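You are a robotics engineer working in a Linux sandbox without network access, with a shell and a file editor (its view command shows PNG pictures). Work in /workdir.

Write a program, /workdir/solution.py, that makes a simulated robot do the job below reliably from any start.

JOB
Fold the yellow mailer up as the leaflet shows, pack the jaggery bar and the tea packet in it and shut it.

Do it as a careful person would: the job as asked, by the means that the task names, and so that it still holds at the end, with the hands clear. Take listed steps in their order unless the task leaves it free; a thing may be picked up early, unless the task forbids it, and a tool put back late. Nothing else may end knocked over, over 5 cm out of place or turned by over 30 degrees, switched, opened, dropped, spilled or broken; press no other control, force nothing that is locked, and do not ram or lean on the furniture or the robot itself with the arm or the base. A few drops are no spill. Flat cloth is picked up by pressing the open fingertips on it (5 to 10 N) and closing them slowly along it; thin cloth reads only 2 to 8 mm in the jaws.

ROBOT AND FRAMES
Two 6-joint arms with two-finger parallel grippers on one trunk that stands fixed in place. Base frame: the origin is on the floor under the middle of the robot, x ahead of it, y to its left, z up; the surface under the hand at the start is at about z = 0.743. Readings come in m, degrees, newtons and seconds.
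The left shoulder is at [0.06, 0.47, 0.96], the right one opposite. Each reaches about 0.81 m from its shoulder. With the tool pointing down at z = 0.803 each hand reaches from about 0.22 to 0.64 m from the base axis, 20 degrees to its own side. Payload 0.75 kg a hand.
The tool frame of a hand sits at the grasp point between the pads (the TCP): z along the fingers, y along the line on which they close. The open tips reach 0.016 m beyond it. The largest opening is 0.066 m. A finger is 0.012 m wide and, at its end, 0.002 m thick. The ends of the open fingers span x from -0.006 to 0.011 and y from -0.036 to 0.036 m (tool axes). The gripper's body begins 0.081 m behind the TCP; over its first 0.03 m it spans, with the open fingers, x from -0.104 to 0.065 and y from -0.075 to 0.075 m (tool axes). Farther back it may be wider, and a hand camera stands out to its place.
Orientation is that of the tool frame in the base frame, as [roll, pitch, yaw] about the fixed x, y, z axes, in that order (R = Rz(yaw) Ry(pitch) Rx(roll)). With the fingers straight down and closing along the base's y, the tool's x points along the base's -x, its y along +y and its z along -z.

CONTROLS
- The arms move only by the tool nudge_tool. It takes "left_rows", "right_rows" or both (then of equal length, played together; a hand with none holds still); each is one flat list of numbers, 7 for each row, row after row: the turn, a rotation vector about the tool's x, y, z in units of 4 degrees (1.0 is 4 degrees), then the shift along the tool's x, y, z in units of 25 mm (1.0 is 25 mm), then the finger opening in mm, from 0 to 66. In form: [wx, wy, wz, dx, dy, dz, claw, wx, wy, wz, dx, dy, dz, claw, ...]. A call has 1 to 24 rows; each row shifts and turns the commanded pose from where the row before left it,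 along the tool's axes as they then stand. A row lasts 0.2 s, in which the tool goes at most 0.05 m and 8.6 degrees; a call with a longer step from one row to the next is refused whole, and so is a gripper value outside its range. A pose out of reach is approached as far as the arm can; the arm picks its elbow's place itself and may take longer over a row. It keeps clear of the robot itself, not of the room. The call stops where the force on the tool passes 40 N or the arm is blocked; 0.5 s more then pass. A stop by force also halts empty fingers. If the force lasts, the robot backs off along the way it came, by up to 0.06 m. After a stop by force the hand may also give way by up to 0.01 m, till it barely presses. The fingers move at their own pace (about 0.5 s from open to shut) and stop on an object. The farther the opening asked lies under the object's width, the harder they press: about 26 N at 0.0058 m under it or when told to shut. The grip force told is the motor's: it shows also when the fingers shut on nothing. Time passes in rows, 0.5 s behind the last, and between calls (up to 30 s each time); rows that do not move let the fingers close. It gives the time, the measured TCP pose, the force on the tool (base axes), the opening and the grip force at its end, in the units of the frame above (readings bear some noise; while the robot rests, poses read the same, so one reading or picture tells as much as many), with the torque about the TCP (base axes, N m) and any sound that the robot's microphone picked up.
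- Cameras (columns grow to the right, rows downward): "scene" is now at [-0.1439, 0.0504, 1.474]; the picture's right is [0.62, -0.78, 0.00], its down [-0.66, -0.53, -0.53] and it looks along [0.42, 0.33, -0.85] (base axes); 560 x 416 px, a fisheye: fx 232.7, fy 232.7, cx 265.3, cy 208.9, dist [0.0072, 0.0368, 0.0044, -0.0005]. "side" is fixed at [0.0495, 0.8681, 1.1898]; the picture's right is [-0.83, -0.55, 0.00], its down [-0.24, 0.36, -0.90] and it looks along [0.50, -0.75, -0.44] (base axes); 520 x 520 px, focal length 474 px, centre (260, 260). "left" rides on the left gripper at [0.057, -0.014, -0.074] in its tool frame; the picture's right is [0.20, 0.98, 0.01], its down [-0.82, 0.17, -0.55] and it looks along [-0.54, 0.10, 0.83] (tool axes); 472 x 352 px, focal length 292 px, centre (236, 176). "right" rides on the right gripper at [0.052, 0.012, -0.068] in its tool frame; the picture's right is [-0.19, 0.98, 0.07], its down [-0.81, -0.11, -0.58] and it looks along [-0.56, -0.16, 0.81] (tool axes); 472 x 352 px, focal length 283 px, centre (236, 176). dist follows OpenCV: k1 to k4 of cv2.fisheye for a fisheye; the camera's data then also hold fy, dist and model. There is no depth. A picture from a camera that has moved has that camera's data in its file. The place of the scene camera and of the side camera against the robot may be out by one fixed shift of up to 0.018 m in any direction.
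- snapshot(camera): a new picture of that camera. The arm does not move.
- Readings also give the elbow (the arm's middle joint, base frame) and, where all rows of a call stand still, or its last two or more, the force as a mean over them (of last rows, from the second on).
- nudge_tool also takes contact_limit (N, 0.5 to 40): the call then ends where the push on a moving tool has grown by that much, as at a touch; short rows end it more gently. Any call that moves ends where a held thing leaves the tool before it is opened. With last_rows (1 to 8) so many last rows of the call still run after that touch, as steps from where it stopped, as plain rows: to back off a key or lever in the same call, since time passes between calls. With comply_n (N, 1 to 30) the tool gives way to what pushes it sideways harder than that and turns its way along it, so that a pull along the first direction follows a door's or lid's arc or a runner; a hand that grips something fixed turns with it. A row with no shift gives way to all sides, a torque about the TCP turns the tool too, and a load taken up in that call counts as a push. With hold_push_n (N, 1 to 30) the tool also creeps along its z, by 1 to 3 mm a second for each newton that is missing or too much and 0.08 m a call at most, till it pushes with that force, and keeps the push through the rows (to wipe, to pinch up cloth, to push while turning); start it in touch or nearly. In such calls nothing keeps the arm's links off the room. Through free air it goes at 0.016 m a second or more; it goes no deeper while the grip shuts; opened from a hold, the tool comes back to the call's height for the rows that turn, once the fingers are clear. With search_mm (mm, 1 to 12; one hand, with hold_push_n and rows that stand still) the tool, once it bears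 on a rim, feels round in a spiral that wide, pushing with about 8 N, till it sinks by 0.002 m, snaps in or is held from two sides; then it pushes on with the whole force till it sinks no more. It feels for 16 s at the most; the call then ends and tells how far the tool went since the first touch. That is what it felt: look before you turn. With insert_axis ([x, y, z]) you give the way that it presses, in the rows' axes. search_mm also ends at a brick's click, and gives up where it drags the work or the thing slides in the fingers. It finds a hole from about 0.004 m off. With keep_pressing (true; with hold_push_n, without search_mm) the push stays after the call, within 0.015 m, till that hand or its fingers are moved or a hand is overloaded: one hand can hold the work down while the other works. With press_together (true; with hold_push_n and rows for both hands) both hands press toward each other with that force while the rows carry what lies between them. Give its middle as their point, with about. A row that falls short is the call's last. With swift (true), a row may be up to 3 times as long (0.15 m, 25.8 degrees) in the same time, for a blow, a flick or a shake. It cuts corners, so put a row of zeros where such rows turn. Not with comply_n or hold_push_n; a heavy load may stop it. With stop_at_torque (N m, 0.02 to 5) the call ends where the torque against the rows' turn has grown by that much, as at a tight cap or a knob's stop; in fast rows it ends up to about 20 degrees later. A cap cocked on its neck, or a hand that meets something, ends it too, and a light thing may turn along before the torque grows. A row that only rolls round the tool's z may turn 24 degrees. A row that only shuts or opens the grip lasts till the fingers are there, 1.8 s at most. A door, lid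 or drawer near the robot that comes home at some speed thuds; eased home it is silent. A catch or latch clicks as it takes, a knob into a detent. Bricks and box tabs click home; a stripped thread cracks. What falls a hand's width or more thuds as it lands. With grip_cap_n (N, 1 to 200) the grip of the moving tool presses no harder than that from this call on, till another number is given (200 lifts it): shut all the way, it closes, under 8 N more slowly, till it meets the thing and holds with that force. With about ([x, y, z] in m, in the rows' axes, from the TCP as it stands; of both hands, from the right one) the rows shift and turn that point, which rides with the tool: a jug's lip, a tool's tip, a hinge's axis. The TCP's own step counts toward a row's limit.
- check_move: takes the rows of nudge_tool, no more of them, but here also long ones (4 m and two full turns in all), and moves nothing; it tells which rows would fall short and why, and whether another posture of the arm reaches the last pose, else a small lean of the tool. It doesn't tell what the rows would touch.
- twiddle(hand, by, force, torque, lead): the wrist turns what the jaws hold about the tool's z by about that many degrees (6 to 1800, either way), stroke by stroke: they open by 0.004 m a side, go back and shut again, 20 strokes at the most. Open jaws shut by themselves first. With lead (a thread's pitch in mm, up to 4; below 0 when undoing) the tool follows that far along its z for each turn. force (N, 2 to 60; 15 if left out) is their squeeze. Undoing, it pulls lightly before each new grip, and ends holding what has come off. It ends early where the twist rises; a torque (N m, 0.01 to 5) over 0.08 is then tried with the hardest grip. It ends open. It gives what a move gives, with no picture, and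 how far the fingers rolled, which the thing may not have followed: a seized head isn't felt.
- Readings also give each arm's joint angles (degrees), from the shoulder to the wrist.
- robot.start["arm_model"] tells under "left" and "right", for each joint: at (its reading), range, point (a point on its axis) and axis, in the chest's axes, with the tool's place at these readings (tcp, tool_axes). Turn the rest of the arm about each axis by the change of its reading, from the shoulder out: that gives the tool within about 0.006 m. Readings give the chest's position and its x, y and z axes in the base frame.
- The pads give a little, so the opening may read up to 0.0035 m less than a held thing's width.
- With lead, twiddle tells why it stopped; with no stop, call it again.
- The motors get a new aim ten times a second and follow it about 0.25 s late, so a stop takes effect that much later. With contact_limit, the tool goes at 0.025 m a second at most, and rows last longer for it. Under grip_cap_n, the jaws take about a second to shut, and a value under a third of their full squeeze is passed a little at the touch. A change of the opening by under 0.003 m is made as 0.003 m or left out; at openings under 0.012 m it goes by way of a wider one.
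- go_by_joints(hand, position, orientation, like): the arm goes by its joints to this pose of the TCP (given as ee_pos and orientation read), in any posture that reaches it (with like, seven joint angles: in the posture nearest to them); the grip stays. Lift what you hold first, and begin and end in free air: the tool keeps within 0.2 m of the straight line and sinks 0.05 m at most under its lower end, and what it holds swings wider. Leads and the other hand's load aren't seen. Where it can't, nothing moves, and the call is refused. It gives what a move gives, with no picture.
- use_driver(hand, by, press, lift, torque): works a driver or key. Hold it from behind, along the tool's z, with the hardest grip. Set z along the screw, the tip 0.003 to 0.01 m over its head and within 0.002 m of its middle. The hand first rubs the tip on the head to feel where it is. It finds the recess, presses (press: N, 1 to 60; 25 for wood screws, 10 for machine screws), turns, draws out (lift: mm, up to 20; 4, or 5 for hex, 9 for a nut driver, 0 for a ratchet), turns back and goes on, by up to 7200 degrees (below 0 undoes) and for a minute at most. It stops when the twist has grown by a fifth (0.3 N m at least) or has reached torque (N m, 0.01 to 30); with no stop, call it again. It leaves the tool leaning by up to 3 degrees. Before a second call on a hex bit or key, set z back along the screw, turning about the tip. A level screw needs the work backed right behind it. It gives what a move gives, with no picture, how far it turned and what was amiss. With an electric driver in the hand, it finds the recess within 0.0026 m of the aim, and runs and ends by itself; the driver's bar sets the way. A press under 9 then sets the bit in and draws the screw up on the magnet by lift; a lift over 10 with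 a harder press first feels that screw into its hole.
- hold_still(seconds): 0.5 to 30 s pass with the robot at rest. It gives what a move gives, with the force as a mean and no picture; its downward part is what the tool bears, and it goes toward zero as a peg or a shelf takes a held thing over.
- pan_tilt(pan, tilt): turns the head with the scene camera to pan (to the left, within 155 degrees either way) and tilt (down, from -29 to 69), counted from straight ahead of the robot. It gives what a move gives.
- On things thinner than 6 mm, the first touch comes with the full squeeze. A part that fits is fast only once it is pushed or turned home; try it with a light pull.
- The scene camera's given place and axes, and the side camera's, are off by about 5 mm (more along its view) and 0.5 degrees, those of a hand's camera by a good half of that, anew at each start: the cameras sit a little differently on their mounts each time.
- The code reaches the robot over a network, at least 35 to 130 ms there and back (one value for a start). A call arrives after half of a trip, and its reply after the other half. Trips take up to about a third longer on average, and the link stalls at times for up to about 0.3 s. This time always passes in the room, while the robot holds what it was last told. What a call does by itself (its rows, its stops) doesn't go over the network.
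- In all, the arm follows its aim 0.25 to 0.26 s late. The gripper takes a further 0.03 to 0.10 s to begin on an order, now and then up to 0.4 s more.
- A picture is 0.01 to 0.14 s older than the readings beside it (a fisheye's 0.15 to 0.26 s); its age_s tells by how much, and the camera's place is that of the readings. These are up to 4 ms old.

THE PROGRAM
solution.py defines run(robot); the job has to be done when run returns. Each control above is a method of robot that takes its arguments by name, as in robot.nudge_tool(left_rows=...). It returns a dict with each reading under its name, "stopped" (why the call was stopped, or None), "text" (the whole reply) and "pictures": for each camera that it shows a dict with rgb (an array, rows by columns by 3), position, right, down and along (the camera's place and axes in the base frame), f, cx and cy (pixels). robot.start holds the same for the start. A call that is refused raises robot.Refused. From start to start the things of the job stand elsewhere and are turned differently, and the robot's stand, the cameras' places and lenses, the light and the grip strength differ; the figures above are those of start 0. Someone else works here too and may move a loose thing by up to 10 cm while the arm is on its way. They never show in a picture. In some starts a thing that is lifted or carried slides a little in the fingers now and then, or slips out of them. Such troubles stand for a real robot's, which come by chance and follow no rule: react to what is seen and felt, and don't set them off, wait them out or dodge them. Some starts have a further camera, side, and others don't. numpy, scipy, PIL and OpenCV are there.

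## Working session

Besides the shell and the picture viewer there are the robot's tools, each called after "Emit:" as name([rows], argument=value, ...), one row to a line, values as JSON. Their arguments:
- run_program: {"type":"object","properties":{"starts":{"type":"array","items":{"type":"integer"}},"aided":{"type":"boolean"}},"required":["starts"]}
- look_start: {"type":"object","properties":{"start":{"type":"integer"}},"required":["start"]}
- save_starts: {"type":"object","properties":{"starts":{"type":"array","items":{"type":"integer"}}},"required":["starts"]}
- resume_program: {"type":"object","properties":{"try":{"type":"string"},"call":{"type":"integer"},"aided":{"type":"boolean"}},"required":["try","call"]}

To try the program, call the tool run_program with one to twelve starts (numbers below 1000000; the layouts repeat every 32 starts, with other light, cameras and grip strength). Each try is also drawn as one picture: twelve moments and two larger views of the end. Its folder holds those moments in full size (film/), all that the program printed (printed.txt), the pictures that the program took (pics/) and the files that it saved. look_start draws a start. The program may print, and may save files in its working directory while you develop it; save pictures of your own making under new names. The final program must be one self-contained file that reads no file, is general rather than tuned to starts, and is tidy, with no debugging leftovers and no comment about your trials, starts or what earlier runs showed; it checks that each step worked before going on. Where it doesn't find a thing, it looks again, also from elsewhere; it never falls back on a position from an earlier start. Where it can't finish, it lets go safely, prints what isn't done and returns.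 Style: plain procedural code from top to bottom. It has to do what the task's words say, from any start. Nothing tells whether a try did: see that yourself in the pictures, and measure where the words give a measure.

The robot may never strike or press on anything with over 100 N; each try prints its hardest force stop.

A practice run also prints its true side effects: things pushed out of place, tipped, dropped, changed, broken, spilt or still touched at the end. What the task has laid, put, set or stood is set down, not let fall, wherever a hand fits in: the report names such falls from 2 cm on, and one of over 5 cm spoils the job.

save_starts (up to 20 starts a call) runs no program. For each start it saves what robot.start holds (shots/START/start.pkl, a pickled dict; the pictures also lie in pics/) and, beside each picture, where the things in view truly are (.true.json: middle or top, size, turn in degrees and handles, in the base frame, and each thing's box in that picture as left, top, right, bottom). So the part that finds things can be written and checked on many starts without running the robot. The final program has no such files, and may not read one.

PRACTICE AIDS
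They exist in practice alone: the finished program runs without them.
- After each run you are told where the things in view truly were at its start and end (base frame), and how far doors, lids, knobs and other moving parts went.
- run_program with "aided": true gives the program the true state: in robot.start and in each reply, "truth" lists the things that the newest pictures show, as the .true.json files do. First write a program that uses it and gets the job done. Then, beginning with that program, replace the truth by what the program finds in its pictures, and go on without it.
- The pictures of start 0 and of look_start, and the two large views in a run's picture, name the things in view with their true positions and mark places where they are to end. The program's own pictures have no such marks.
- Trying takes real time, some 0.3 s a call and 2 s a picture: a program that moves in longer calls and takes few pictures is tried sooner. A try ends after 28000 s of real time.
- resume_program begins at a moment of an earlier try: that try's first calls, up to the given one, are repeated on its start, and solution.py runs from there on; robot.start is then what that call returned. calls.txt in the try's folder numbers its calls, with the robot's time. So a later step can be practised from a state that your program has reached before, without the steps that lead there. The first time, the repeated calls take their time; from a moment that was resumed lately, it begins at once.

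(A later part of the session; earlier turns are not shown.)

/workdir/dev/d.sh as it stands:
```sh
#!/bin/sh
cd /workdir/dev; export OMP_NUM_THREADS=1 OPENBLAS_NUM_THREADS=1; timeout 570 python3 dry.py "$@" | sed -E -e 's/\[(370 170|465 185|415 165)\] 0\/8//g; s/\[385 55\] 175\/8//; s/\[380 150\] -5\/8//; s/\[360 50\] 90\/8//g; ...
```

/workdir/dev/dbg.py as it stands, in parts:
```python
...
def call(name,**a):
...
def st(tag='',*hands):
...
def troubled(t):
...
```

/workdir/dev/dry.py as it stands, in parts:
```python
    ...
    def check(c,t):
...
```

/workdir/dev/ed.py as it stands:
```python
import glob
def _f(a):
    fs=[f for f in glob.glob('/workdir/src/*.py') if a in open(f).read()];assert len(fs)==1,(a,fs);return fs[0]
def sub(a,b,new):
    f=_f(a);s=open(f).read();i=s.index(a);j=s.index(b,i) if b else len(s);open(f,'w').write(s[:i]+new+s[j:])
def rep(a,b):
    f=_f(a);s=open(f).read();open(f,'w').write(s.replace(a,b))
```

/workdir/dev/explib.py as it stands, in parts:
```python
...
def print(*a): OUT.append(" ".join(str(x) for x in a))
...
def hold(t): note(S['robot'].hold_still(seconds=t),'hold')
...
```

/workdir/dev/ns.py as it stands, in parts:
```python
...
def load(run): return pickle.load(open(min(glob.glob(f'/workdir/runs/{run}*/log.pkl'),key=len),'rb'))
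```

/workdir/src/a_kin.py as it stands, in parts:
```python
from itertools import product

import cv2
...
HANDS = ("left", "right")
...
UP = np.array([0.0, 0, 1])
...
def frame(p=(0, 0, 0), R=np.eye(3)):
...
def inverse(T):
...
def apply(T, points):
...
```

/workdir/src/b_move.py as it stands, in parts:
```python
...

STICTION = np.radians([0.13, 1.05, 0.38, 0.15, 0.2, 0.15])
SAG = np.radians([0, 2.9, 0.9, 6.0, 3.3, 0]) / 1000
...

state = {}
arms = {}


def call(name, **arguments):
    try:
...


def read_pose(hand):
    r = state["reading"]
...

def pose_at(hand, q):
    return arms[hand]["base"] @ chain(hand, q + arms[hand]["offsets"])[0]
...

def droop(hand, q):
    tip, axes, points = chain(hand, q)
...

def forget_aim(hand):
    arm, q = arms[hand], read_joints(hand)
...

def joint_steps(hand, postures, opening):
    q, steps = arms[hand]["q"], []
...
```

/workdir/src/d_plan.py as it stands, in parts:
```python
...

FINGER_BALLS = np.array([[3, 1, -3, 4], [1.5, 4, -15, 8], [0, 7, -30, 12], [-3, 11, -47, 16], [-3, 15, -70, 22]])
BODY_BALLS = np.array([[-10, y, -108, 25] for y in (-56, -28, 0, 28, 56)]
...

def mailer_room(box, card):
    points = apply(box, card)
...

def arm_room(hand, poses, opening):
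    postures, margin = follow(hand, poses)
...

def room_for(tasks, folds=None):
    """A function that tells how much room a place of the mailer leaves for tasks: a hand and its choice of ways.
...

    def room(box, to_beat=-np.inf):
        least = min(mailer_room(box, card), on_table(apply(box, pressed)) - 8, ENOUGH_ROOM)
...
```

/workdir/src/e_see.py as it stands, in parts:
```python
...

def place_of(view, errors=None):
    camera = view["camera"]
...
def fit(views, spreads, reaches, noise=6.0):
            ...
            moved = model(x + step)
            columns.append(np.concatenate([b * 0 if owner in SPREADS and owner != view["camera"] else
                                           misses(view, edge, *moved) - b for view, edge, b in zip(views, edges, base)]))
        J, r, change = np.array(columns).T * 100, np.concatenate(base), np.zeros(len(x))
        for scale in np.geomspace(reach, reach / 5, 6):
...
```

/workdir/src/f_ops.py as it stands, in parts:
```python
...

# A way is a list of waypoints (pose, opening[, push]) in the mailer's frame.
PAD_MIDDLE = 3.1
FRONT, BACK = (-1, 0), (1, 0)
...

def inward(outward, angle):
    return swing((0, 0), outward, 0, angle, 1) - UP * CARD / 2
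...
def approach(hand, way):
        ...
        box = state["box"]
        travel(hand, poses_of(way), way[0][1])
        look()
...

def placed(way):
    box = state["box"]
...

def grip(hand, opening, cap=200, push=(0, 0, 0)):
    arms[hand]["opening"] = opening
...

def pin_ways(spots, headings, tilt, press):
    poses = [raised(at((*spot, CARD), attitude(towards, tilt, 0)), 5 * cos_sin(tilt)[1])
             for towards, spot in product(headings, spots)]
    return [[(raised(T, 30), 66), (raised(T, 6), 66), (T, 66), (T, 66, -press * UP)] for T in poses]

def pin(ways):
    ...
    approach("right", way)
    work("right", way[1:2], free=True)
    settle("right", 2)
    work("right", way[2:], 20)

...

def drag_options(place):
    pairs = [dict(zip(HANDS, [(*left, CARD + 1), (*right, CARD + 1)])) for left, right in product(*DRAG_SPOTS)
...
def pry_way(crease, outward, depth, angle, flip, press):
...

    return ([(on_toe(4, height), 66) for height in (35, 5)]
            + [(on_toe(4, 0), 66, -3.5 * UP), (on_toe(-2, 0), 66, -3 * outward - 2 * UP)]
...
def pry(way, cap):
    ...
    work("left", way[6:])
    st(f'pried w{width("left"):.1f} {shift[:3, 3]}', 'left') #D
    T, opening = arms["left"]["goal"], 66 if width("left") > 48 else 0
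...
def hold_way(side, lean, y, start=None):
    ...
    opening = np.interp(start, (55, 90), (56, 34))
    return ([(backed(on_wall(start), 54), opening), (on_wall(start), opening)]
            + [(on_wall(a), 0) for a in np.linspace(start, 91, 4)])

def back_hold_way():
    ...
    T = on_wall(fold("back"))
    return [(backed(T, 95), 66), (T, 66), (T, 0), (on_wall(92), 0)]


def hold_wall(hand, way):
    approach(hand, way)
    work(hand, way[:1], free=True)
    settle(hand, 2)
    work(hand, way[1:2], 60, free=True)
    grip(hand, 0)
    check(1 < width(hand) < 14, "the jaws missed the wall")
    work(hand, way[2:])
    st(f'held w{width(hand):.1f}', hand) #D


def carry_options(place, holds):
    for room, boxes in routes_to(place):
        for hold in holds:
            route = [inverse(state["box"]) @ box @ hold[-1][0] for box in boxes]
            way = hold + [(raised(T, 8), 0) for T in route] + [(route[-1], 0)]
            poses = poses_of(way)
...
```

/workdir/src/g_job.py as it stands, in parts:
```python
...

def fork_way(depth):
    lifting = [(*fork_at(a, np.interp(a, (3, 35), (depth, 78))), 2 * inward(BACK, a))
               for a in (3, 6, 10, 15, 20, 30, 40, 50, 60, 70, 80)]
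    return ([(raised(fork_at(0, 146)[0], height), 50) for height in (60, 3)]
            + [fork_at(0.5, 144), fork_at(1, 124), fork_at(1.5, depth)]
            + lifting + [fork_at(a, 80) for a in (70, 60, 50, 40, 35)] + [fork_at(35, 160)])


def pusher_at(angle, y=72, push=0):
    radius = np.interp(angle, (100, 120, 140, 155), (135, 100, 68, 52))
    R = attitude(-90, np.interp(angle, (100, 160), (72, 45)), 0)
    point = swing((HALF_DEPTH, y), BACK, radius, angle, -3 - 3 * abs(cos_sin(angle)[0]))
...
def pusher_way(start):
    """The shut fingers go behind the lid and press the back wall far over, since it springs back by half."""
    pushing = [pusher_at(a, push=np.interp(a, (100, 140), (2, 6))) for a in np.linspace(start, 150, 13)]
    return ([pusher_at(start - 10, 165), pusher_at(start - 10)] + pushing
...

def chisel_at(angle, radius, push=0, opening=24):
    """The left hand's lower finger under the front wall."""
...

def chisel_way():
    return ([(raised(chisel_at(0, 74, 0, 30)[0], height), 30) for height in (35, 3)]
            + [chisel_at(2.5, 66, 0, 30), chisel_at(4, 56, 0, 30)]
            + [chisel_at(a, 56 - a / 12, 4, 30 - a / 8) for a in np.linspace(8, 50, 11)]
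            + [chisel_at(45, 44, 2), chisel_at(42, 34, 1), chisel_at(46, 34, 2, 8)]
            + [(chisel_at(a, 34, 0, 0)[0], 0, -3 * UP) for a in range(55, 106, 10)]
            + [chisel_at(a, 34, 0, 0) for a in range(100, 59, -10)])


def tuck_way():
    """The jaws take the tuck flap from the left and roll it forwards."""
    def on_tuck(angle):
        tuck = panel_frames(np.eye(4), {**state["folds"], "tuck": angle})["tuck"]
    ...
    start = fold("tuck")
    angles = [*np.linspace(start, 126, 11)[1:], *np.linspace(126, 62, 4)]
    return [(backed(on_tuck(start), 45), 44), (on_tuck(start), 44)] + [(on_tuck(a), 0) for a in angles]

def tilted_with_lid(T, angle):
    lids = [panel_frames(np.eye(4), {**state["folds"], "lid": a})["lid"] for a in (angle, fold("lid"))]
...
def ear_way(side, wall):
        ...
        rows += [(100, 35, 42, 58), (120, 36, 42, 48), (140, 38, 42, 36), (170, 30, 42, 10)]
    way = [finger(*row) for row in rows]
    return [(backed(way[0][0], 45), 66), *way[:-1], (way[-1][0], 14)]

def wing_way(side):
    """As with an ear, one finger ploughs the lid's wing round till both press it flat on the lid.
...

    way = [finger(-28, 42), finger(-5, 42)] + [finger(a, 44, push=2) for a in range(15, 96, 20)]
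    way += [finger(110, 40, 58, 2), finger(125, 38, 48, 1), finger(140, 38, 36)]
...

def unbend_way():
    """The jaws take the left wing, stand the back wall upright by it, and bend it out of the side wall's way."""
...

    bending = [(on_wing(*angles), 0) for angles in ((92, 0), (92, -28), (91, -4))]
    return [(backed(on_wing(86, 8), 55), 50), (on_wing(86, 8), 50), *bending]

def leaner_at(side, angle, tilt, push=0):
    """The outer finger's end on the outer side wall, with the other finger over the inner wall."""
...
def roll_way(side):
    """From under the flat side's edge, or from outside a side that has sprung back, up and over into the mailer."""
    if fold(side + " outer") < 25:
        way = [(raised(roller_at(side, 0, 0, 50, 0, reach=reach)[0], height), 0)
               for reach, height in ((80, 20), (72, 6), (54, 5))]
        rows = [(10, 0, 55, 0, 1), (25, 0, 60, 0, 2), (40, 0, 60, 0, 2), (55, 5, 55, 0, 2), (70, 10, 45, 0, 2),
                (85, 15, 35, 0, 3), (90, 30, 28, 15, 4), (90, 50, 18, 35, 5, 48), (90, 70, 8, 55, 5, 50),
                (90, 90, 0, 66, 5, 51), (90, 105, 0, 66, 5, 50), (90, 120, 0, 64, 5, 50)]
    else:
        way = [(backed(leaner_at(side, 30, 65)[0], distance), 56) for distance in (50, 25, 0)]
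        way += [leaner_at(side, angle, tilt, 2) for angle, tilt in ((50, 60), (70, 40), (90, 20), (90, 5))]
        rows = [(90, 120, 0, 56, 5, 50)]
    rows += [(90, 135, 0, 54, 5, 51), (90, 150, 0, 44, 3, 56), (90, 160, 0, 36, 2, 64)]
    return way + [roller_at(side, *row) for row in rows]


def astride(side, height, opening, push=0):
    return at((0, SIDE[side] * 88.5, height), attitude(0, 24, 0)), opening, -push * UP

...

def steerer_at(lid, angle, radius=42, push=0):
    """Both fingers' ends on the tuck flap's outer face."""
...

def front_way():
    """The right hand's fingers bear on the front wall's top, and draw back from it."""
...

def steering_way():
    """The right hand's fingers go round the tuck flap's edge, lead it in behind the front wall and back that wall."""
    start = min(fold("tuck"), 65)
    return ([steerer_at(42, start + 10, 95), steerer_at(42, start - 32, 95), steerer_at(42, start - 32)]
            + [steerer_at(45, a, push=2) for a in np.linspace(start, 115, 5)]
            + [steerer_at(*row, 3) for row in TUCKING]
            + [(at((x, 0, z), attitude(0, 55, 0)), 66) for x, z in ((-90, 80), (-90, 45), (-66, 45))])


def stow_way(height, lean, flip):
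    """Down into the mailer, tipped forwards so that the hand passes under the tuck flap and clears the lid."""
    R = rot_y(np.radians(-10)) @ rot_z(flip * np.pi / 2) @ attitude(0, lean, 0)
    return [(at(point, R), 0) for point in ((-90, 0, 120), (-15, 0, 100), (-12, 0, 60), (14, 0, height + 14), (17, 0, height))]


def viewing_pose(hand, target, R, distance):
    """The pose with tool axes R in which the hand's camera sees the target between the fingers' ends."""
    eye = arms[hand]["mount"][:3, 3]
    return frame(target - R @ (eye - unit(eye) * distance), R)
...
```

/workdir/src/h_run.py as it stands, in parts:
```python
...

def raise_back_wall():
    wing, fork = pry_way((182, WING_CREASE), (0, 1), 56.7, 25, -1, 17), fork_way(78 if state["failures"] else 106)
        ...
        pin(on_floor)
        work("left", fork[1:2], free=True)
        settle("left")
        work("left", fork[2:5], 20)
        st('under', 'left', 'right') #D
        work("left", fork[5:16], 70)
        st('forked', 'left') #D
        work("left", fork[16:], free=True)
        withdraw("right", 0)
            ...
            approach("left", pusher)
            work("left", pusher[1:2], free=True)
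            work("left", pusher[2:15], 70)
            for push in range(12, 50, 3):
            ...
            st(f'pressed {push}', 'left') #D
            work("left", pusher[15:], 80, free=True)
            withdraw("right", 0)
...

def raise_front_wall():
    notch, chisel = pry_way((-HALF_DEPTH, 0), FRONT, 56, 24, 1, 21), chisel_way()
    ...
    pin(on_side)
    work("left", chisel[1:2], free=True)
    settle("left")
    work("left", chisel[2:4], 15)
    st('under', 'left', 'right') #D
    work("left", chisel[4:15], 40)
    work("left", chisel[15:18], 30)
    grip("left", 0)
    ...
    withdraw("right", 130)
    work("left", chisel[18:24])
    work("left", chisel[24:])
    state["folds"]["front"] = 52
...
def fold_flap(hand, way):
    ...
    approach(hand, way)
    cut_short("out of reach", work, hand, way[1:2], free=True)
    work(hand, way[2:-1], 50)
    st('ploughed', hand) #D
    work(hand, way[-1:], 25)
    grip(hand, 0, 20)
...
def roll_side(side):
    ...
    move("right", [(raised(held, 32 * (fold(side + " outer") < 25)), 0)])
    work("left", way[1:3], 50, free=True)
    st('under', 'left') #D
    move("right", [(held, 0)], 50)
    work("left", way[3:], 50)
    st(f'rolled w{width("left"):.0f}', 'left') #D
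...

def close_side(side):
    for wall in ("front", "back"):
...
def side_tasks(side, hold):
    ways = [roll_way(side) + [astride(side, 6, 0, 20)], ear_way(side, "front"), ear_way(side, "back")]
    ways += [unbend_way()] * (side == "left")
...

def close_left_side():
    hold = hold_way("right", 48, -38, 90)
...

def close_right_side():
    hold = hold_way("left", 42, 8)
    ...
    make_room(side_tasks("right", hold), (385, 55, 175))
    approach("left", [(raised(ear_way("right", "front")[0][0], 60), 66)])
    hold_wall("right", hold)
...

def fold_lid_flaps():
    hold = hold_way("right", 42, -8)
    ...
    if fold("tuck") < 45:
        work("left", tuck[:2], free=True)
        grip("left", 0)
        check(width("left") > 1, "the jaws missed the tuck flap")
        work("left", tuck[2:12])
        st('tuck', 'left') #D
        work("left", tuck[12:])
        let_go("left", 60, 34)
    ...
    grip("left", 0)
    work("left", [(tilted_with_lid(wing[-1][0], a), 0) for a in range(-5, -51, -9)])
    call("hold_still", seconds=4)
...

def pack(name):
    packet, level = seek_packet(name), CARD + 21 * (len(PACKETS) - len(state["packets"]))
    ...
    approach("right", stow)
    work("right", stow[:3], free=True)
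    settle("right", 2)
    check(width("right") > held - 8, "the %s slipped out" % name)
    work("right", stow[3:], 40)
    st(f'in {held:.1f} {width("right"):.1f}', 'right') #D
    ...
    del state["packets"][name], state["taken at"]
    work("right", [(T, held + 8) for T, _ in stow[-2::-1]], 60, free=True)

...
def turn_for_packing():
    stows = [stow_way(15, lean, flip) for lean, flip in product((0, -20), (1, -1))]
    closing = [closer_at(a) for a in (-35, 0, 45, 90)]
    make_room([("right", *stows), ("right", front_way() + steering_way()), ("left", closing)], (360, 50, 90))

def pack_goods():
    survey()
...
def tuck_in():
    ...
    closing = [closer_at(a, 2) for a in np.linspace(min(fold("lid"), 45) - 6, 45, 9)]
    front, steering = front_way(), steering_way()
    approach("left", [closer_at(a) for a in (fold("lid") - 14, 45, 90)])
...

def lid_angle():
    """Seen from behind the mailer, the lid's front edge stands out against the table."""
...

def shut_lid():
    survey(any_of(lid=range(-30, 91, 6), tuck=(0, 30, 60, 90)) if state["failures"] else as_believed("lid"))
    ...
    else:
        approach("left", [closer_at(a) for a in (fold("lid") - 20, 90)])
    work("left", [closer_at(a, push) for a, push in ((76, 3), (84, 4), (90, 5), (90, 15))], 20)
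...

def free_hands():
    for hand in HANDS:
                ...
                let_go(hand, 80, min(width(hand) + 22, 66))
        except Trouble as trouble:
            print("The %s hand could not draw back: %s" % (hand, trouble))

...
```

```bash
cd /workdir/dev; python3 - <<'EOF'
from ed import *

# ---- planning
sub('def room_for(tasks, folds=None):','    def room(box, to_beat=-np.inf):','''def waypoints(way):
    """A way is a dict of stages, each a list of waypoints (pose, opening[, push]) in the mailer's frame."""
    return [point for stage in way.values() for point in stage]


def room_for(tasks, folds=None):
    """A function that tells how much room a place of the mailer leaves for tasks: a hand and its choice of ways.
    Wherever a finger presses down, the table has to be under it."""
    card = mailer_points(np.eye(4), {**state["folds"], **(folds or {})})[::5]
    tasks = [(hand, [waypoints(way) for way in ways]) for hand, *ways in tasks]
    pressed = np.vstack([FOOTING] + [apply(T, [(0, opening / 2, 0), (0, -opening / 2, 0)]) for _, ways in tasks
                                     for T, opening, *push in ways[0] if push and push[0][2] < -1])
    tasks = [(hand, [densely([point[0] for point in way]) for way in ways], max(point[1] for point in ways[0]))
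             for hand, ways in tasks]

''')

# ---- ops
rep('''# A way is a list of waypoints (pose, opening[, push]) in the mailer's frame.
''','')
rep('''        travel(hand, poses_of(way), way[0][1])''','''        travel(hand, poses_of(way), waypoints(way)[0][1])''')
sub('def placed(way):','def grip(','''def placed(stage):
    """Waypoints in the mailer's frame, brought to where the mailer is."""
    box = state["box"]
    return [(box @ T, opening, *(box[:3, :3] @ p for p in push)) for T, opening, *push in stage]


def poses_of(way):
    return [point[0] for point in placed(waypoints(way))]


def end_of(stage):
    return stage[-1][0]


def work(hand, stage, speed=100, **options):
    move(hand, placed(stage), speed, **options)


''')
rep('''    return [[(raised(T, 30), 66), (raised(T, 6), 66), (T, 66), (T, 66, -press * UP)] for T in poses]''',
'''    return [dict(start=[(raised(T, 30), 66)], hover=[(raised(T, 6), 66)], press=[(T, 66), (T, 66, -press * UP)])
            for T in poses]''')
rep('''    work("right", way[1:2], free=True)
    settle("right", 2)
    work("right", way[2:], 20)''','''    work("right", way["hover"], free=True)
    settle("right", 2)
    work("right", way["press"], 20)''')
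sub('    return ([(on_toe(4, height), 66) for height in (35, 5)]','''    st(f'pried w''','''    return dict(start=[(on_toe(4, 35), 66)],
                hover=[(on_toe(4, 5), 66)],
                touch=[(on_toe(4, 0), 66, -3.5 * UP)],
                meet=[(on_toe(-2, 0), 66, -3 * outward - 2 * UP)],
                heel=[(on_heel(-2.5), 66, -6 * UP)],
                press=[(on_heel(-2.5), 66, -press * UP)],
                lift=[(on_heel(a), 0, -press * UP) for a in [*range(-2, 6), *np.linspace(6, angle, 12)]])


def pry(way, cap):
    """Lift a flat panel far enough to leave a gap under its edge. The edge's place is found by touch."""
    approach("left", way)
    work("left", way["hover"], free=True)
    settle("left")
    work("left", way["touch"], 8)
    st('toe', 'left') #D
    work("left", way["meet"], 8)
    shift = frame((inverse(state["box"]) @ pose("left") - end_of(way["meet"]))[:3, 3])
    way = {name: [(shift @ T, *rest) for T, *rest in stage] for name, stage in way.items()}
    work("left", way["heel"])
    work("left", way["press"])
    grip("left", 0, cap, arms["left"]["push"])
    check(width("left") > 10, "the finger slid over the card's edge")
    work("left", way["lift"])
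''')
rep('''    return ([(backed(on_wall(start), 54), opening), (on_wall(start), opening)]
            + [(on_wall(a), 0) for a in np.linspace(start, 91, 4)])''','''    return dict(start=[(backed(on_wall(start), 54), opening)], astride=[(on_wall(start), opening)],
                lead=[(on_wall(a), 0) for a in np.linspace(start, 91, 4)])''')
rep('''    return [(backed(T, 95), 66), (T, 66), (T, 0), (on_wall(92), 0)]''','''    return dict(start=[(backed(T, 95), 66)], astride=[(T, 66)], lead=[(T, 0), (on_wall(92), 0)])''')
sub('def hold_wall(hand, way):','''    st(f'held w''','''def hold_wall(hand, way):
    """Take a wall between the jaws and lead it on."""
    approach(hand, way)
    work(hand, way["start"], free=True)
    settle(hand, 2)
    work(hand, way["astride"], 60, free=True)
    grip(hand, 0)
    check(1 < width(hand) < 14, "the jaws missed the wall")
    work(hand, way["lead"])
''')
rep('''box @ hold[-1][0] for box in boxes]
            way = hold + [(raised(T, 8), 0) for T in route] + [(route[-1], 0)]''','''box @ end_of(hold["lead"]) for box in boxes]
            way = dict(hold, lead=hold["lead"] + [(raised(T, 8), 0) for T in route] + [(route[-1], 0)])''')

# ---- ways
sub('def fork_way(depth):','def pusher_at(','''def fork_way(depth):
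    """From the side under the lid's wing, and up with the lid and the back wall."""
    return dict(start=[(raised(fork_at(0, 146)[0], 60), 50)],
                hover=[(raised(fork_at(0, 146)[0], 3), 50)],
                under=[fork_at(0.5, 144), fork_at(1, 124), fork_at(1.5, depth)],
                lift=[(*fork_at(a, np.interp(a, (3, 35), (depth, 78))), 2 * inward(BACK, a))
                      for a in (3, 6, 10, 15, 20, 30, 40, 50, 60, 70, 80)],
                leave=[fork_at(a, 80) for a in (70, 60, 50, 40, 35)] + [fork_at(35, 160)])


''')
sub('    pushing = [pusher_at(a, push=np.interp','def chisel_at(','''    return dict(start=[pusher_at(start - 10, 165)],
                behind=[pusher_at(start - 10)],
                push=[pusher_at(a, push=np.interp(a, (100, 140), (2, 6))) for a in np.linspace(start, 150, 13)],
                leave=[pusher_at(a) for a in range(150, 75, -10)] + [pusher_at(80, 170)])


''')
sub('def chisel_way():','def tuck_way(','''def chisel_way():
    """Under the front wall's edge and up; then the jaws take the wall and bend it past upright."""
    return dict(start=[(raised(chisel_at(0, 74, 0, 30)[0], 35), 30)],
                hover=[(raised(chisel_at(0, 74, 0, 30)[0], 3), 30)],
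                under=[chisel_at(2.5, 66, 0, 30), chisel_at(4, 56, 0, 30)],
                lift=[chisel_at(a, 56 - a / 12, 4, 30 - a / 8) for a in np.linspace(8, 50, 11)],
                take=[chisel_at(45, 44, 2), chisel_at(42, 34, 1), chisel_at(46, 34, 2, 8)],
                bend=[(chisel_at(a, 34, 0, 0)[0], 0, -3 * UP) for a in range(55, 106, 10)],
                ease=[chisel_at(a, 34, 0, 0) for a in range(100, 59, -10)])


''')
sub('''    angles = [*np.linspace(start, 126, 11)[1:]''','def tilted_with_lid(','''    return dict(astride=[(backed(on_tuck(start), 45), 44), (on_tuck(start), 44)],
                bend=[(on_tuck(a), 0) for a in np.linspace(start, 126, 11)[1:]],
                ease=[(on_tuck(a), 0) for a in np.linspace(126, 62, 4)])


''')
sub('''    way = [finger(*row) for row in rows]''','def wing_way(','''    behind, *plough, flat = [finger(*row) for row in rows]
    return dict(start=[(backed(behind[0], 45), 66)], behind=[behind], plough=plough, flatten=[(flat[0], 14)])


''')
sub('''    way = [finger(-28, 42), finger(-5, 42)]''','def unbend_way(','''    return dict(start=[(backed(finger(-28, 42)[0], 45), 66)],
                behind=[finger(-28, 42)],
                plough=[finger(-5, 42), *(finger(a, 44, push=2) for a in range(15, 96, 20)),
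                        finger(110, 40, 58, 2), finger(125, 38, 48, 1), finger(140, 38, 36)],
                flatten=[(finger(170, depth, 10)[0], 14)])


''')
sub('''    bending = [(on_wing(*angles), 0)''','def leaner_at(','''    return dict(start=[(backed(on_wing(86, 8), 55), 50)], astride=[(on_wing(86, 8), 50)],
                lead=[(on_wing(*angles), 0) for angles in ((92, 0), (92, -28), (91, -4))])


''')
sub('''    if fold(side + " outer") < 25:
        way = [(raised(roller_at''','def astride(','''    if fold(side + " outer") < 25:
        start, *under = [(raised(roller_at(side, 0, 0, 50, 0, reach=reach)[0], height), 0)
                         for reach, height in ((80, 20), (72, 6), (54, 5))]
        up = [roller_at(side, *row) for row in (
            (10, 0, 55, 0, 1), (25, 0, 60, 0, 2), (40, 0, 60, 0, 2), (55, 5, 55, 0, 2), (70, 10, 45, 0, 2),
            (85, 15, 35, 0, 3), (90, 30, 28, 15, 4), (90, 50, 18, 35, 5, 48), (90, 70, 8, 55, 5, 50),
            (90, 90, 0, 66, 5, 51), (90, 105, 0, 66, 5, 50), (90, 120, 0, 64, 5, 50))]
    else:
        start, *under = [(backed(leaner_at(side, 30, 65)[0], distance), 56) for distance in (50, 25, 0)]
        up = [leaner_at(side, angle, tilt, 2) for angle, tilt in ((50, 60), (70, 40), (90, 20), (90, 5))]
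        up.append(roller_at(side, 90, 120, 0, 56, 5, 50))
    over = [roller_at(side, 90, *row) for row in ((135, 0, 54, 5, 51), (150, 0, 44, 3, 56), (160, 0, 36, 2, 64))]
    return dict(start=[start], under=under, roll=up + over)


''')
sub('def steerer_at(','def steerer_at(','''def closer_way(*angles):
    return dict(sweep=[closer_at(angle) for angle in angles])


''')
sub('def front_way():','def stow_way(','''def steering_way():
    """The right hand's fingers first bear on the front wall's top. Then they go round the tuck flap's edge,
    lead it in behind the front wall and back that wall."""
    def by_wall(x, z, tilt=60, push=0):
        return at((x, 0, z), attitude(0, tilt, 0)), 66, -push * UP

    tuck = min(fold("tuck"), 65)
    return dict(start=[by_wall(-80, 90)],
                hover=[by_wall(-50, 76)],
                press=[by_wall(-50, 69, push=14)],
                around=[by_wall(-50, 79), by_wall(-105, 80), steerer_at(42, tuck + 10, 95),
                        steerer_at(42, tuck - 32, 95), steerer_at(42, tuck - 32)],
                bend=[steerer_at(45, a, push=2) for a in np.linspace(tuck, 115, 5)],
                tuck=[steerer_at(*row, 3) for row in TUCKING],
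                back=[by_wall(x, z, 55) for x, z in ((-90, 80), (-90, 45), (-66, 45))])


''')
rep('''    return [(at(point, R), 0) for point in ((-90, 0, 120), (-15, 0, 100), (-12, 0, 60), (14, 0, height + 14), (17, 0, height))]''',
'''    return dict(over=[(at((x, 0, z), R), 0) for x, z in ((-90, 120), (-15, 100), (-12, 60))],
                down=[(at((x, 0, z), R), 0) for x, z in ((14, height + 14), (17, height))])''')

# ---- steps
for a,b in [('fork[1:2]','fork["hover"]'),('fork[2:5]','fork["under"]'),('fork[5:16]','fork["lift"]'),('fork[16:]','fork["leave"]'),
 ('pusher[1:2]','pusher["behind"]'),('pusher[2:15]','pusher["push"]'),('pusher[15:]','pusher["leave"]'),
 ('chisel[1:2]','chisel["hover"]'),('chisel[2:4]','chisel["under"]'),('chisel[4:15]','chisel["lift"]'),('chisel[15:18]','chisel["take"]'),
 ('chisel[18:24]','chisel["bend"]'),('chisel[24:]','chisel["ease"]'),
 ('work, hand, way[1:2], free','work, hand, way["behind"], free'),('way[2:-1], 50','way["plough"], 50'),('way[-1:], 25','way["flatten"], 25'),
 ('way[1:3], 50','way["under"], 50'),('way[3:], 50','way["roll"], 50'),
 ('roll_way(side) + [astride(side, 6, 0, 20)]','dict(roll_way(side), press=[astride(side, 6, 0, 20)])'),
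 ('approach("left", [(raised(ear_way("right", "front")[0][0], 60), 66)])','approach("left", dict(wait=[(raised(end_of(ear_way("right", "front")["start"]), 60), 66)]))'),
 ('tuck[:2]','tuck["astride"]'),('tuck[2:12]','tuck["bend"]'),('tuck[12:]','tuck["ease"]'),
 ('wing[-1][0]','end_of(wing["flatten"])'),('stow[:3]','stow["over"]'),('stow[3:]','stow["down"]'),('stow[-2::-1]','waypoints(stow)[-2::-1]'),
 ('approach("left", [closer_at(a) for a in (fold("lid") - 20, 90)])','approach("left", closer_way(fold("lid") - 20, 90))'),
 ]: rep(a,b)
sub('''    closing = [closer_at(a) for a in (-35, 0, 45, 90)]''','def pack_goods(','''    make_room([("right", *stows), ("right", steering_way()), ("left", closer_way(-35, 0, 45, 90))], (360, 50, 90))


''')
sub('''    front, steering = front_way(), steering_way()''','def lid_angle(','''    steering = steering_way()
    approach("left", closer_way(fold("lid") - 14, 45, 90))
    approach("right", steering)
    work("right", steering["hover"], free=True)
    for hand in HANDS:
        settle(hand, 1.5)
    work("right", steering["press"], 20)
    work("left", closing, 50)
    state["folds"]["lid"] = 43
    st('half', 'left', 'right') #D
    work("right", steering["around"], free=True)
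    settle("right", 1.5)
    look(as_believed("lid"))
    work("left", closing[-1:], 30)
    work("right", steering["bend"], 30)
    st('steered', 'left', 'right') #D
    move_together({"left": placed([closer_at(row[0], 3) for row in TUCKING]), "right": placed(steering["tuck"])}, 20)
    st('tucked', 'left', 'right') #D
    work("right", steering["back"], free=True)


''')
EOF
cat > /workdir/dev/cmp.py <<'EOF'
import pickle,glob,numpy as np,os
for f in sorted(glob.glob('/tmp/rec_old/*.pkl')):
    a=pickle.load(open(f,'rb'));b=pickle.load(open(f.replace('rec_old','rec'),'rb'));bad=None
    for i,((ta,fa,oa),(tb,fb,ob)) in enumerate(zip(a,b)):
        ok=fa==fb and oa==ob and ta.keys()==tb.keys() and all(len(ta[h])==len(tb[h]) and all(np.allclose(np.r_[x[0],x[1],x[2]],np.r_[y[0],y[1],y[2]],atol=1e-6) for x,y in zip(ta[h],tb[h])) for h in ta)
        if not ok: bad=i;break
    print(os.path.basename(f),len(a),len(b),'first difference',bad)
EOF
cd /workdir; rm /tmp/rec/*.pkl; dev/d.sh 0 1 10 24 28 5 2>&1 | cut -c1-250; python3 dev/cmp.py; grep -v '#D$' src/*.py -h | awk 'length>120'
```

```text
solution.py:527: UserWarning: Gimbal lock detected. Setting third angle to zero since it is not possible to uniquely determine all angles.
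  fell_short = cut_short("out of reach", play, {hand: steps}, free=True)
solution.py:328: UserWarning: Gimbal lock detected. Setting third angle to zero since it is not possible to uniquely determine all angles.
  move_together({hand: way}, speed, **options)
solution.py:527: UserWarning: Gimbal lock detected. Setting third angle to zero since it is not possible to uniquely determine all angles.
  fell_short = cut_short("out of reach", play, {hand: steps}, free=True)
solution.py:328: UserWarning: Gimbal lock detected. Setting third angle to zero since it is not possible to uniquely determine all angles.
  move_together({hand: way}, speed, **options)
solution.py:527: UserWarning: Gimbal lock detected. Setting third angle to zero since it is not possible to uniquely determine all angles.
  fell_short = cut_short("out of reach", play, {hand: steps}, free=True)
solution.py:328: UserWarning: Gimbal lock detected. Setting third angle to zero since it is not possible to uniquely determine all angles.
  move_together({hand: way}, speed, **options)
solution.py:527: UserWarning: Gimbal lock detected. Setting third angle to zero since it is not possible to uniquely determine all angles.
  fell_short = cut_short("out of reach", play, {hand: steps}, free=True)
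solution.py:328: UserWarning: Gimbal lock detected. Setting third angle to zero since it is not possible to uniquely determine all angles.
  move_together({hand: way}, speed, **options)
solution.py:527: UserWarning: Gimbal lock detected. Setting third angle to zero since it is not possible to uniquely determine all angles.
  fell_short = cut_short("out of reach", play, {hand: steps}, free=True)
solution.py:328: UserWarning: Gimbal lock detected. Setting third angle to zero since it is not possible to uniquely determine all angles.
  move_together({hand: way}, speed, **options)
solution.py:527: UserWarning: Gimbal lock detected. Setting third angle to zero since it is not possible to uniquely determine all angles.
  fell_short = cut_short("out of reach", play, {hand: steps}, free=True)
solution.py:328: UserWarning: Gimbal lock detected. Setting third angle to zero since it is not possible to uniquely determine all angles.
  move_together({hand: way}, speed, **options)
0: |1 [335 180] 0/8 |2 [455 255] -2/6 |3 [355 180] -7/8 |4 [375 120] 175/5 |5 |6 [360 80] 104/8 grasp 17 6 grasp 10 6 |7 [360 80] 104/8 lid 90 None t690 cpu35
1: |1 |2 |3 |4 |5 |6 grasp 0 7 grasp 0 7 |7 lid 90 None t695 cpu8
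10: |1 [445 125] 35/8 tight 3 tight 3 |2 [480 170] 7/8 |3 [475 165] 0/8 |4 [400 110] 175/4 |5 [395 135] -5/8 |6 [375 80] 92/5 grasp 16 6 grasp 10 6 |7 [375 80] 92/5 lid 90 None t706 cpu25
 pack:1868 plat 12; pack:1869 plat 12
24: |1 tight -11 |2 |3 |4 |5 |6 grasp 0 7 grasp 0 7 |7 lid 90 None t690 cpu7
28: |1 [355 170] 0/8 tight 3 |2 [460 230] -5/8 |3 [400 180] -7/8 |4 |5 |6 grasp 1 7 grasp 1 7 |7 lid 90 None t706 cpu23
5: |1 |2 |3 |4 |5 |6 grasp 0 7 grasp 0 7 |7 lid 90 None t686 cpu5
0.pkl 268 268 first difference None
1.pkl 285 285 first difference None
10.pkl 284 284 first difference None
24.pkl 277 277 first difference None
28.pkl 276 276 first difference None
5.pkl 277 277 first difference None
    return lens[1] + lens[0] * seen[..., :2] / np.maximum(seen[..., 2:], 0.05 * np.linalg.norm(seen, axis=-1)[..., None])
    return dict(camera=camera, lens=lens, placed=placed, shape=rgb.shape[:2], rgb=cv2.GaussianBlur(rgb, (0, 0), 0.8) + 4,
        colours.append(view["rgb"][(np.abs(spots[..., :2] - [450, 100]) < [190, 450]).all(axis=-1) & (robot_depth(view) == FAR)])
            & (sample(view["robot"], found + normals) > distance[chosen]) & ((found > 3) & (found < size - 4)).all(axis=1))
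                                           misses(view, edge, *moved) - b for view, edge, b in zip(views, edges, base)]))
    return {**dict.fromkeys(("front", "back"), 1 if fold("left outer") > 80 else 5), "lid": 3, **dict.fromkeys(flaps, 8)}
            return np.r_[(project(lens, T, core) @ directions).max(axis=0) + 3 - reach, (p[3] - 2 * p[4]) / scale] * scale
    return np.array([*crease, CARD / 2]) + np.array([*outward, 0]) * (radius * c - lift * s) + UP * (radius * s + lift * c)
        if joint_margin(q) > 10 and q[0] < 1.7 and q[1] > -0.4 and q[4] > 0.3 and (T @ arms[hand]["mount"])[2, 2] < -0.55:
```

```bash
cd /workdir/dev; python3 - <<'EOF'
from ed import *
rep('''    return lens[1] + lens[0] * seen[..., :2] / np.maximum(seen[..., 2:], 0.05 * np.linalg.norm(seen, axis=-1)[..., None])''',
'''    depth = np.maximum(seen[..., 2:], 0.05 * np.linalg.norm(seen, axis=-1, keepdims=True))
    return lens[1] + lens[0] * seen[..., :2] / depth''')
rep('''    return dict(camera=camera, lens=lens, placed=placed, shape=rgb.shape[:2], rgb=cv2.GaussianBlur(rgb, (0, 0), 0.8) + 4,
                joints=''','''    rgb = cv2.GaussianBlur(rgb, (0, 0), 0.8) + 4
    return dict(camera=camera, lens=lens, placed=placed, shape=rgb.shape[:2], rgb=rgb,
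                joints=''')
rep('''        colours.append(view["rgb"][(np.abs(spots[..., :2] - [450, 100]) < [190, 450]).all(axis=-1) & (robot_depth(view) == FAR)])''',
'''        before_robot = (np.abs(spots[..., :2] - [450, 100]) < [190, 450]).all(axis=-1)
        colours.append(view["rgb"][before_robot & (robot_depth(view) == FAR)])''')
rep('''            & (sample(view["robot"], found + normals) > distance[chosen]) & ((found > 3) & (found < size - 4)).all(axis=1))''',
'''            & (sample(view["robot"], found + normals) > distance[chosen])
            & ((found > 3) & (found < size - 4)).all(axis=1))''')
rep('''            columns.append(np.concatenate([b * 0 if owner in SPREADS and owner != view["camera"] else
                                           misses(view, edge, *moved) - b for view, edge, b in zip(views, edges, base)]))''',
'''            columns.append(np.concatenate([
                b * 0 if owner in SPREADS and owner != view["camera"] else misses(view, edge, *moved) - b
                for view, edge, b in zip(views, edges, base)]))''')
rep('''    return {**dict.fromkeys(("front", "back"), 1 if fold("left outer") > 80 else 5), "lid": 3, **dict.fromkeys(flaps, 8)}''',
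'''    walls = 1 if fold("left outer") > 80 else 5
    return {"front": walls, "back": walls, "lid": 3, **dict.fromkeys(flaps, 8)}''')
rep('''            return np.r_[(project(lens, T, core) @ directions).max(axis=0) + 3 - reach, (p[3] - 2 * p[4]) / scale] * scale''',
'''            extent = (project(lens, T, core) @ directions).max(axis=0) + 3
            return np.r_[(extent - reach) * scale, p[3] - 2 * p[4]]''')
rep('''    return np.array([*crease, CARD / 2]) + np.array([*outward, 0]) * (radius * c - lift * s) + UP * (radius * s + lift * c)''',
'''    return np.r_[np.add(crease, np.multiply(outward, radius * c - lift * s)), CARD / 2 + radius * s + lift * c]''')
rep('''        if joint_margin(q) > 10 and q[0] < 1.7 and q[1] > -0.4 and q[4] > 0.3 and (T @ arms[hand]["mount"])[2, 2] < -0.55:''',
'''        at_ease = joint_margin(q) > 10 and q[0] < 1.7 and q[1] > -0.4 and q[4] > 0.3
        if at_ease and (T @ arms[hand]["mount"])[2, 2] < -0.55:''')
rep('''from itertools import product
''','''"""Fold the yellow mailer up, pack the jaggery bar and the tea packet in it and shut it.

The order is the leaflet's: back and front wall up, ears in, side walls up and rolled over into their slots,
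the lid's tuck flap and wings folded, goods in, lid shut.
"""
from itertools import product
''')
def doc(head,text):
    rep(head+'\n',head+'\n    """'+text+'"""\n')
doc('def call(name, **arguments):',"Use one of the robot's controls, and keep its readings.")
doc('def read_pose(hand):',"The tip's pose in the base frame, as the motors tell it.")
doc('def pose_at(hand, q):',"Where the tip truly is in the work frame at these joint readings.")
doc('def droop(hand, q):',"How far the hand's weight turns each joint.")
doc('def forget_aim(hand):',"After a stop the robot's command starts anew from where the arm is.")
doc('def joint_steps(hand, postures, opening):',"Steps through these postures, with the joints moving evenly.")
doc('def mailer_room(box, card):',"How well the mailer keeps clear of the other things, the robot and the table's edges.")
doc('def arm_room(hand, poses, opening):',"How well the arm keeps clear of its joints' limits, the robot and the other things along the poses.")
doc('def inward(outward, angle):',"The direction in which the inner face of a panel looks when it is folded up by `angle`.")
doc('def pin_ways(spots, headings, tilt, press):',"Ways to press the ends of the open fingers on one of these spots of the blank.")
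doc('def drag_options(place):',"Routes to the place with spots for the two hands to press on, each after the room that it leaves.")
doc('def carry_options(place, holds):',"These holds, each led on along a route to the place, after the room that it leaves.")
doc('def tilted_with_lid(T, angle):',"Where a pose that rides with the lid gets to when the lid is folded to `angle`.")
doc('def astride(side, height, opening, push=0):',"The jaws from above round both layers of a side wall.")
doc('def pusher_at(angle, y=72, push=0):',"The shut fingers' end on the outer face of the lid and, farther on, of the back wall.")
doc('def place_of(view, errors=None):',"Where the view's camera truly was in the work frame.")
doc('def raise_back_wall():',"Pry the lid's wing off the table, lift the lid by it, and press the back wall's crease.")
doc('def raise_front_wall():',"Pry the front wall off the table at its notch, and bend it up.")
doc('def close_side(side):',"While the right hand holds the front wall, the left one folds both ears in and rolls the side over them.")
doc('def close_left_side():',"The left hand stands the front wall upright and hands it over to the right one.")
doc('def close_right_side():',"The mailer is turned round, so that the left hand can do this side too.")
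doc('def fold_lid_flaps():',"Fold the tuck flap and both wings, and bend the lid back out of the way of packing.")
doc('def pack(name):',"Take a packet with the right hand and set it down in the mailer, on what lies there already.")
doc('def pack_goods():',"Pack what is still outside, and see from above that it has got in.")
doc('def shut_lid():',"Tuck the lid in, and hold it down till its crease has set.")
doc('def free_hands():',"Let go of everything safely and draw both hands back.")
rep('''STICTION = np.radians''','''# Joint by joint: the lag from friction, the sag for each mm of the hand's lever, and the stiffness in N mm.
STICTION = np.radians''')
rep('''state = {}
arms = {}''','''state = {}  # what is known of the scene, and how far the job has got
arms = {}  # for each hand: how its arm is built, and what it was last told''')
rep('''FINGER_BALLS = np.array''','''# Balls (x, y, z, radius) that cover a finger and the gripper's body, in the tip's frame.
FINGER_BALLS = np.array''')
rep('''        except Trouble as trouble:
            troubled(trouble) #D''','''        except (Trouble, ValueError, cv2.error) as trouble:
            troubled(trouble) #D''')
EOF
cd /workdir; rm /tmp/rec/*.pkl; dev/d.sh 0 1 10 24 28 5 2>/dev/null | cut -c1-150; python3 dev/cmp.py; grep -v '#D$' src/*.py -h | awk 'length>120'; cat dev/dbg.py; python3 -m pyflakes --version
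```

```text
0: |1 [335 180] 0/8 |2 [455 255] -2/6 |3 [355 180] -7/8 |4 [375 120] 175/5 |5 |6 [360 80] 104/8 grasp 17 6 grasp 10 6 |7 [360 80] 104/8 lid 90 None t6
1: |1 |2 |3 |4 |5 |6 grasp 0 7 grasp 0 7 |7 lid 90 None t695 cpu7
10: |1 [445 125] 35/8 tight 3 tight 3 |2 [480 170] 7/8 |3 [475 165] 0/8 |4 [400 110] 175/4 |5 [395 135] -5/8 |6 [375 80] 92/5 grasp 16 6 grasp 10 6 |7
 pack:1906 plat 12; pack:1907 plat 12
24: |1 tight -11 |2 |3 |4 |5 |6 grasp 0 7 grasp 0 7 |7 lid 90 None t690 cpu15
28: |1 [355 170] 0/8 tight 3 |2 [460 230] -5/8 |3 [400 180] -7/8 |4 |5 |6 grasp 1 7 grasp 1 7 |7 lid 90 None t706 cpu19
5: |1 |2 |3 |4 |5 |6 grasp 0 7 grasp 0 7 |7 lid 90 None t686 cpu5
0.pkl 268 268 first difference None
1.pkl 285 285 first difference None
10.pkl 284 284 first difference None
24.pkl 277 277 first difference None
28.pkl 276 276 first difference None
5.pkl 277 277 first difference None

import pickle,copy,traceback,sys
np.set_printoptions(precision=1,suppress=True,linewidth=220)
OUT=[];LOG=[];TRUTH={};FRESH=set();SHOWN={};STOP_AT=99;MAXFAIL=1
def say(*a): OUT.append(" ".join(" ".join(str(x) for x in a).split()).replace('[ ','[').replace(' ]',']'))
SHORT={'front wall':'F','back wall':'B','lid':'lid','tuck flap':'tuck','left outer wall':'Lo','left wall top':'Lt','left inner wall':'Li','right outer wall':'Ro','right wall top':'Rt','right inner wall':'Ri','left front ear':'Lfe','left back ear':'Lbe','right front ear':'Rfe','right back ear':'Rbe','left lid wing':'Lw','right lid wing':'Rw'}
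LONG={v:'yellow mailer '+k for k,v in SHORT.items()}
PN={'F':'front','B':'back','lid':'lid','tuck':'tuck',**{a+k:s+' '+v for a,s in zip('LR',HANDS) for k,v in dict(o='outer',t='top',i='inner',fe='front ear',be='back ear',w='wing').items()}}
def _note(r,name):
    if r.get('truth'): FRESH.clear()
    for t in r.get('truth',[]): TRUTH[t['name']]=t; FRESH.add(t['name'])
    LOG.append(dict(tag=name,**r));_keep()
    for l in r['text'].split('\n'):
        if 'heard' in l and name!='start': say('  ',len(LOG)-1,l)
def _keep(): LOG[-1].update(arms=copy.deepcopy(arms),state={k:v if k=='things' else copy.deepcopy(v) for k,v in state.items() if k not in('robot','reading')})
_call=call
def call(name,**a):
    r=_call(name,**a);_note(r,name);return r
def ang(n): return TRUTH[LONG[n]]['now'] if LONG[n] in TRUTH else np.nan
def true_frame():
    loc={'':(0,0),' back wall':(59,0),' front wall':(-59,0),' left outer wall':(0,93.3),' right outer wall':(0,-93.3)}
    ks=[k for k in loc if 'yellow mailer'+k in FRESH]
    if not ks: return state['box']
    A=np.array([complex(*loc[k]) for k in ks]);B=np.array([complex(*TRUTH['yellow mailer'+k]['pivot' if k else 'centre'][:2]) for k in ks])*1000
    a=np.angle(((B-B.mean())*np.conj(A-A.mean())).sum()+3000*np.exp(1j*np.radians(TRUTH['yellow mailer']['yaw']+90)));c=B.mean()-A.mean()*np.exp(1j*a)
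    return state.get('gauge',np.eye(4))@flat_frame(c.real,c.imag,np.degrees(a))
def ints(v): return np.round(v).astype(int)
def changed():
    o=[v for v in LONG if LONG[v] in FRESH and abs(ang(v)-SHOWN.get(v,0))>1.5]
    SHOWN.update({v:ang(v) for v in o});return ' '.join(f'{v}={ang(v):.0f}' for v in o)
def off(): D=inverse(state['box'])@true_frame();return np.r_[D[:2,3],heading_of(D)]
def st(tag='',*hands):
    M=true_frame();t=TRUTH.get('yellow mailer',{}).get('tilt',0)
    say(len(LOG)-1,tag,*[f"{h[0]}{ints((inverse(M)@pose(h))[:3,3])}f{ints(M[:3,:3].T@force(h))}" for h in hands],f'M{ints(off())}'*bool(abs(off()).max()>1.5),f't{t}'*(t>1),changed())
def looked(share,length,loose):
    c=changed()
    if share<.6 or abs(off()*[1,1,2]).max()>2.5 or loose or c: say(len(LOG)-1,'look %.1f'%share,f'M{ints(off())}'*bool(abs(off()*[1,1,2]).max()>2.5),*[f'{k}:{state["folds"][k]:.0f}' for k in loose],c)
def calibrated(shares):
    state.pop('gauge',0);o=off();state['gauge']=state['box']@inverse(true_frame());say('cal',np.percentile(shares,[0,30]),o,*[state['errors'][h][[2,9,10,11]] for h in HANDS])
def found(name,p):
    if name in TRUTH: t=TRUTH[name];say('  found',round(state['misfit'],2),np.r_[p[:2]-apply(state['gauge'],np.array(t['centre'])*1000)[:2],(p[2]-t['yaw']+90)%180-90,p[4]-t['size'][1]*1000])
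def snap(*cams):
    for c in cams: call('snapshot',camera=c)
def resume():
    if RESUME:
        import base64,zlib
        d=pickle.loads(zlib.decompress(base64.b64decode(RESUME)));arms.update(d['arms']);state.update(d['state']);LOG.extend([None]*d['n']);state['failures']=0
    _note(state['robot'].start,'start');first()
def first(): pass
def next_step():
    if state['step']: call('hold_still',seconds=.5)
    say('==',len(LOG)-1,'step',state['step'],'t',int(state['reading']['time']),changed());return state['step']<STOP_AT
def where(): return ' '.join(f'{f.name}:{f.lineno}' for f in traceback.extract_tb(sys.exc_info()[2]) if f.name not in('run','check','play','move'))
def troubled(t):
    say('!!',len(LOG)-1,str(t)[:110],where(),changed())
    if state['failures']+1>=MAXFAIL: raise SystemExit
_run=run
def run(robot):
    try: _run(robot)
    except SystemExit: pass
    except Exception as e: say('EXC',where(),repr(e))
    finally:
        say('end',state['step'],'t',int(state['reading']['time']),changed())
        pickle.dump(LOG,open('log.pkl','wb')); open('out.txt','w').write('\n'.join(OUT)+'\n')
python3.13: No module named pyflakes
```

```bash
cd /workdir; python3 dev/build.py final; cp -r src bak/src_069; wc solution.py; grep -n '#D\|say(\|st(\|truth' solution.py | head; python3 - <<'EOF'
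import ast,builtins,random
s=open('/workdir/solution.py').read();t=ast.parse(s)
defined=set(dir(builtins))
for n in ast.walk(t):
    if isinstance(n,(ast.FunctionDef,ast.ClassDef)): defined.add(n.name)
    elif isinstance(n,ast.Name) and isinstance(n.ctx,ast.Store): defined.add(n.id)
    elif isinstance(n,ast.arg): defined.add(n.arg)
    elif isinstance(n,ast.alias): defined.add(n.asname or n.name)
    elif isinstance(n,ast.ExceptHandler): defined.add(n.name)
used={n.id for n in ast.walk(t) if isinstance(n,ast.Name) and isinstance(n.ctx,ast.Load)}
print('undefined',used-defined);print('unused',defined-used-set(dir(builtins)))
random.seed(5);r=random.sample(range(1000,1000000),12);print(r,[x%32 for x in r])
EOF
```

```text
 2019 11579 90868 solution.py
167:def nearest(postures, near):
210:    fine = nearest(solve_arm(hand, read_pose(hand)), coarse)
224:    return nearest(postures_for(hand, T), near)
447:        inside = [p for p in grid if cv2.pointPolygonTest(outline[:, :2].astype(np.float32), tuple(p), False) > 0]
785:    frames = np.array(list(frames.values()))
undefined set()
unused {'run', '_'}
[654159, 268853, 778820, 376951, 834820, 724985, 989230, 883388, 776839, 684704, 968127, 556787] [15, 21, 4, 23, 4, 25, 14, 28, 7, 0, 31, 19]
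```

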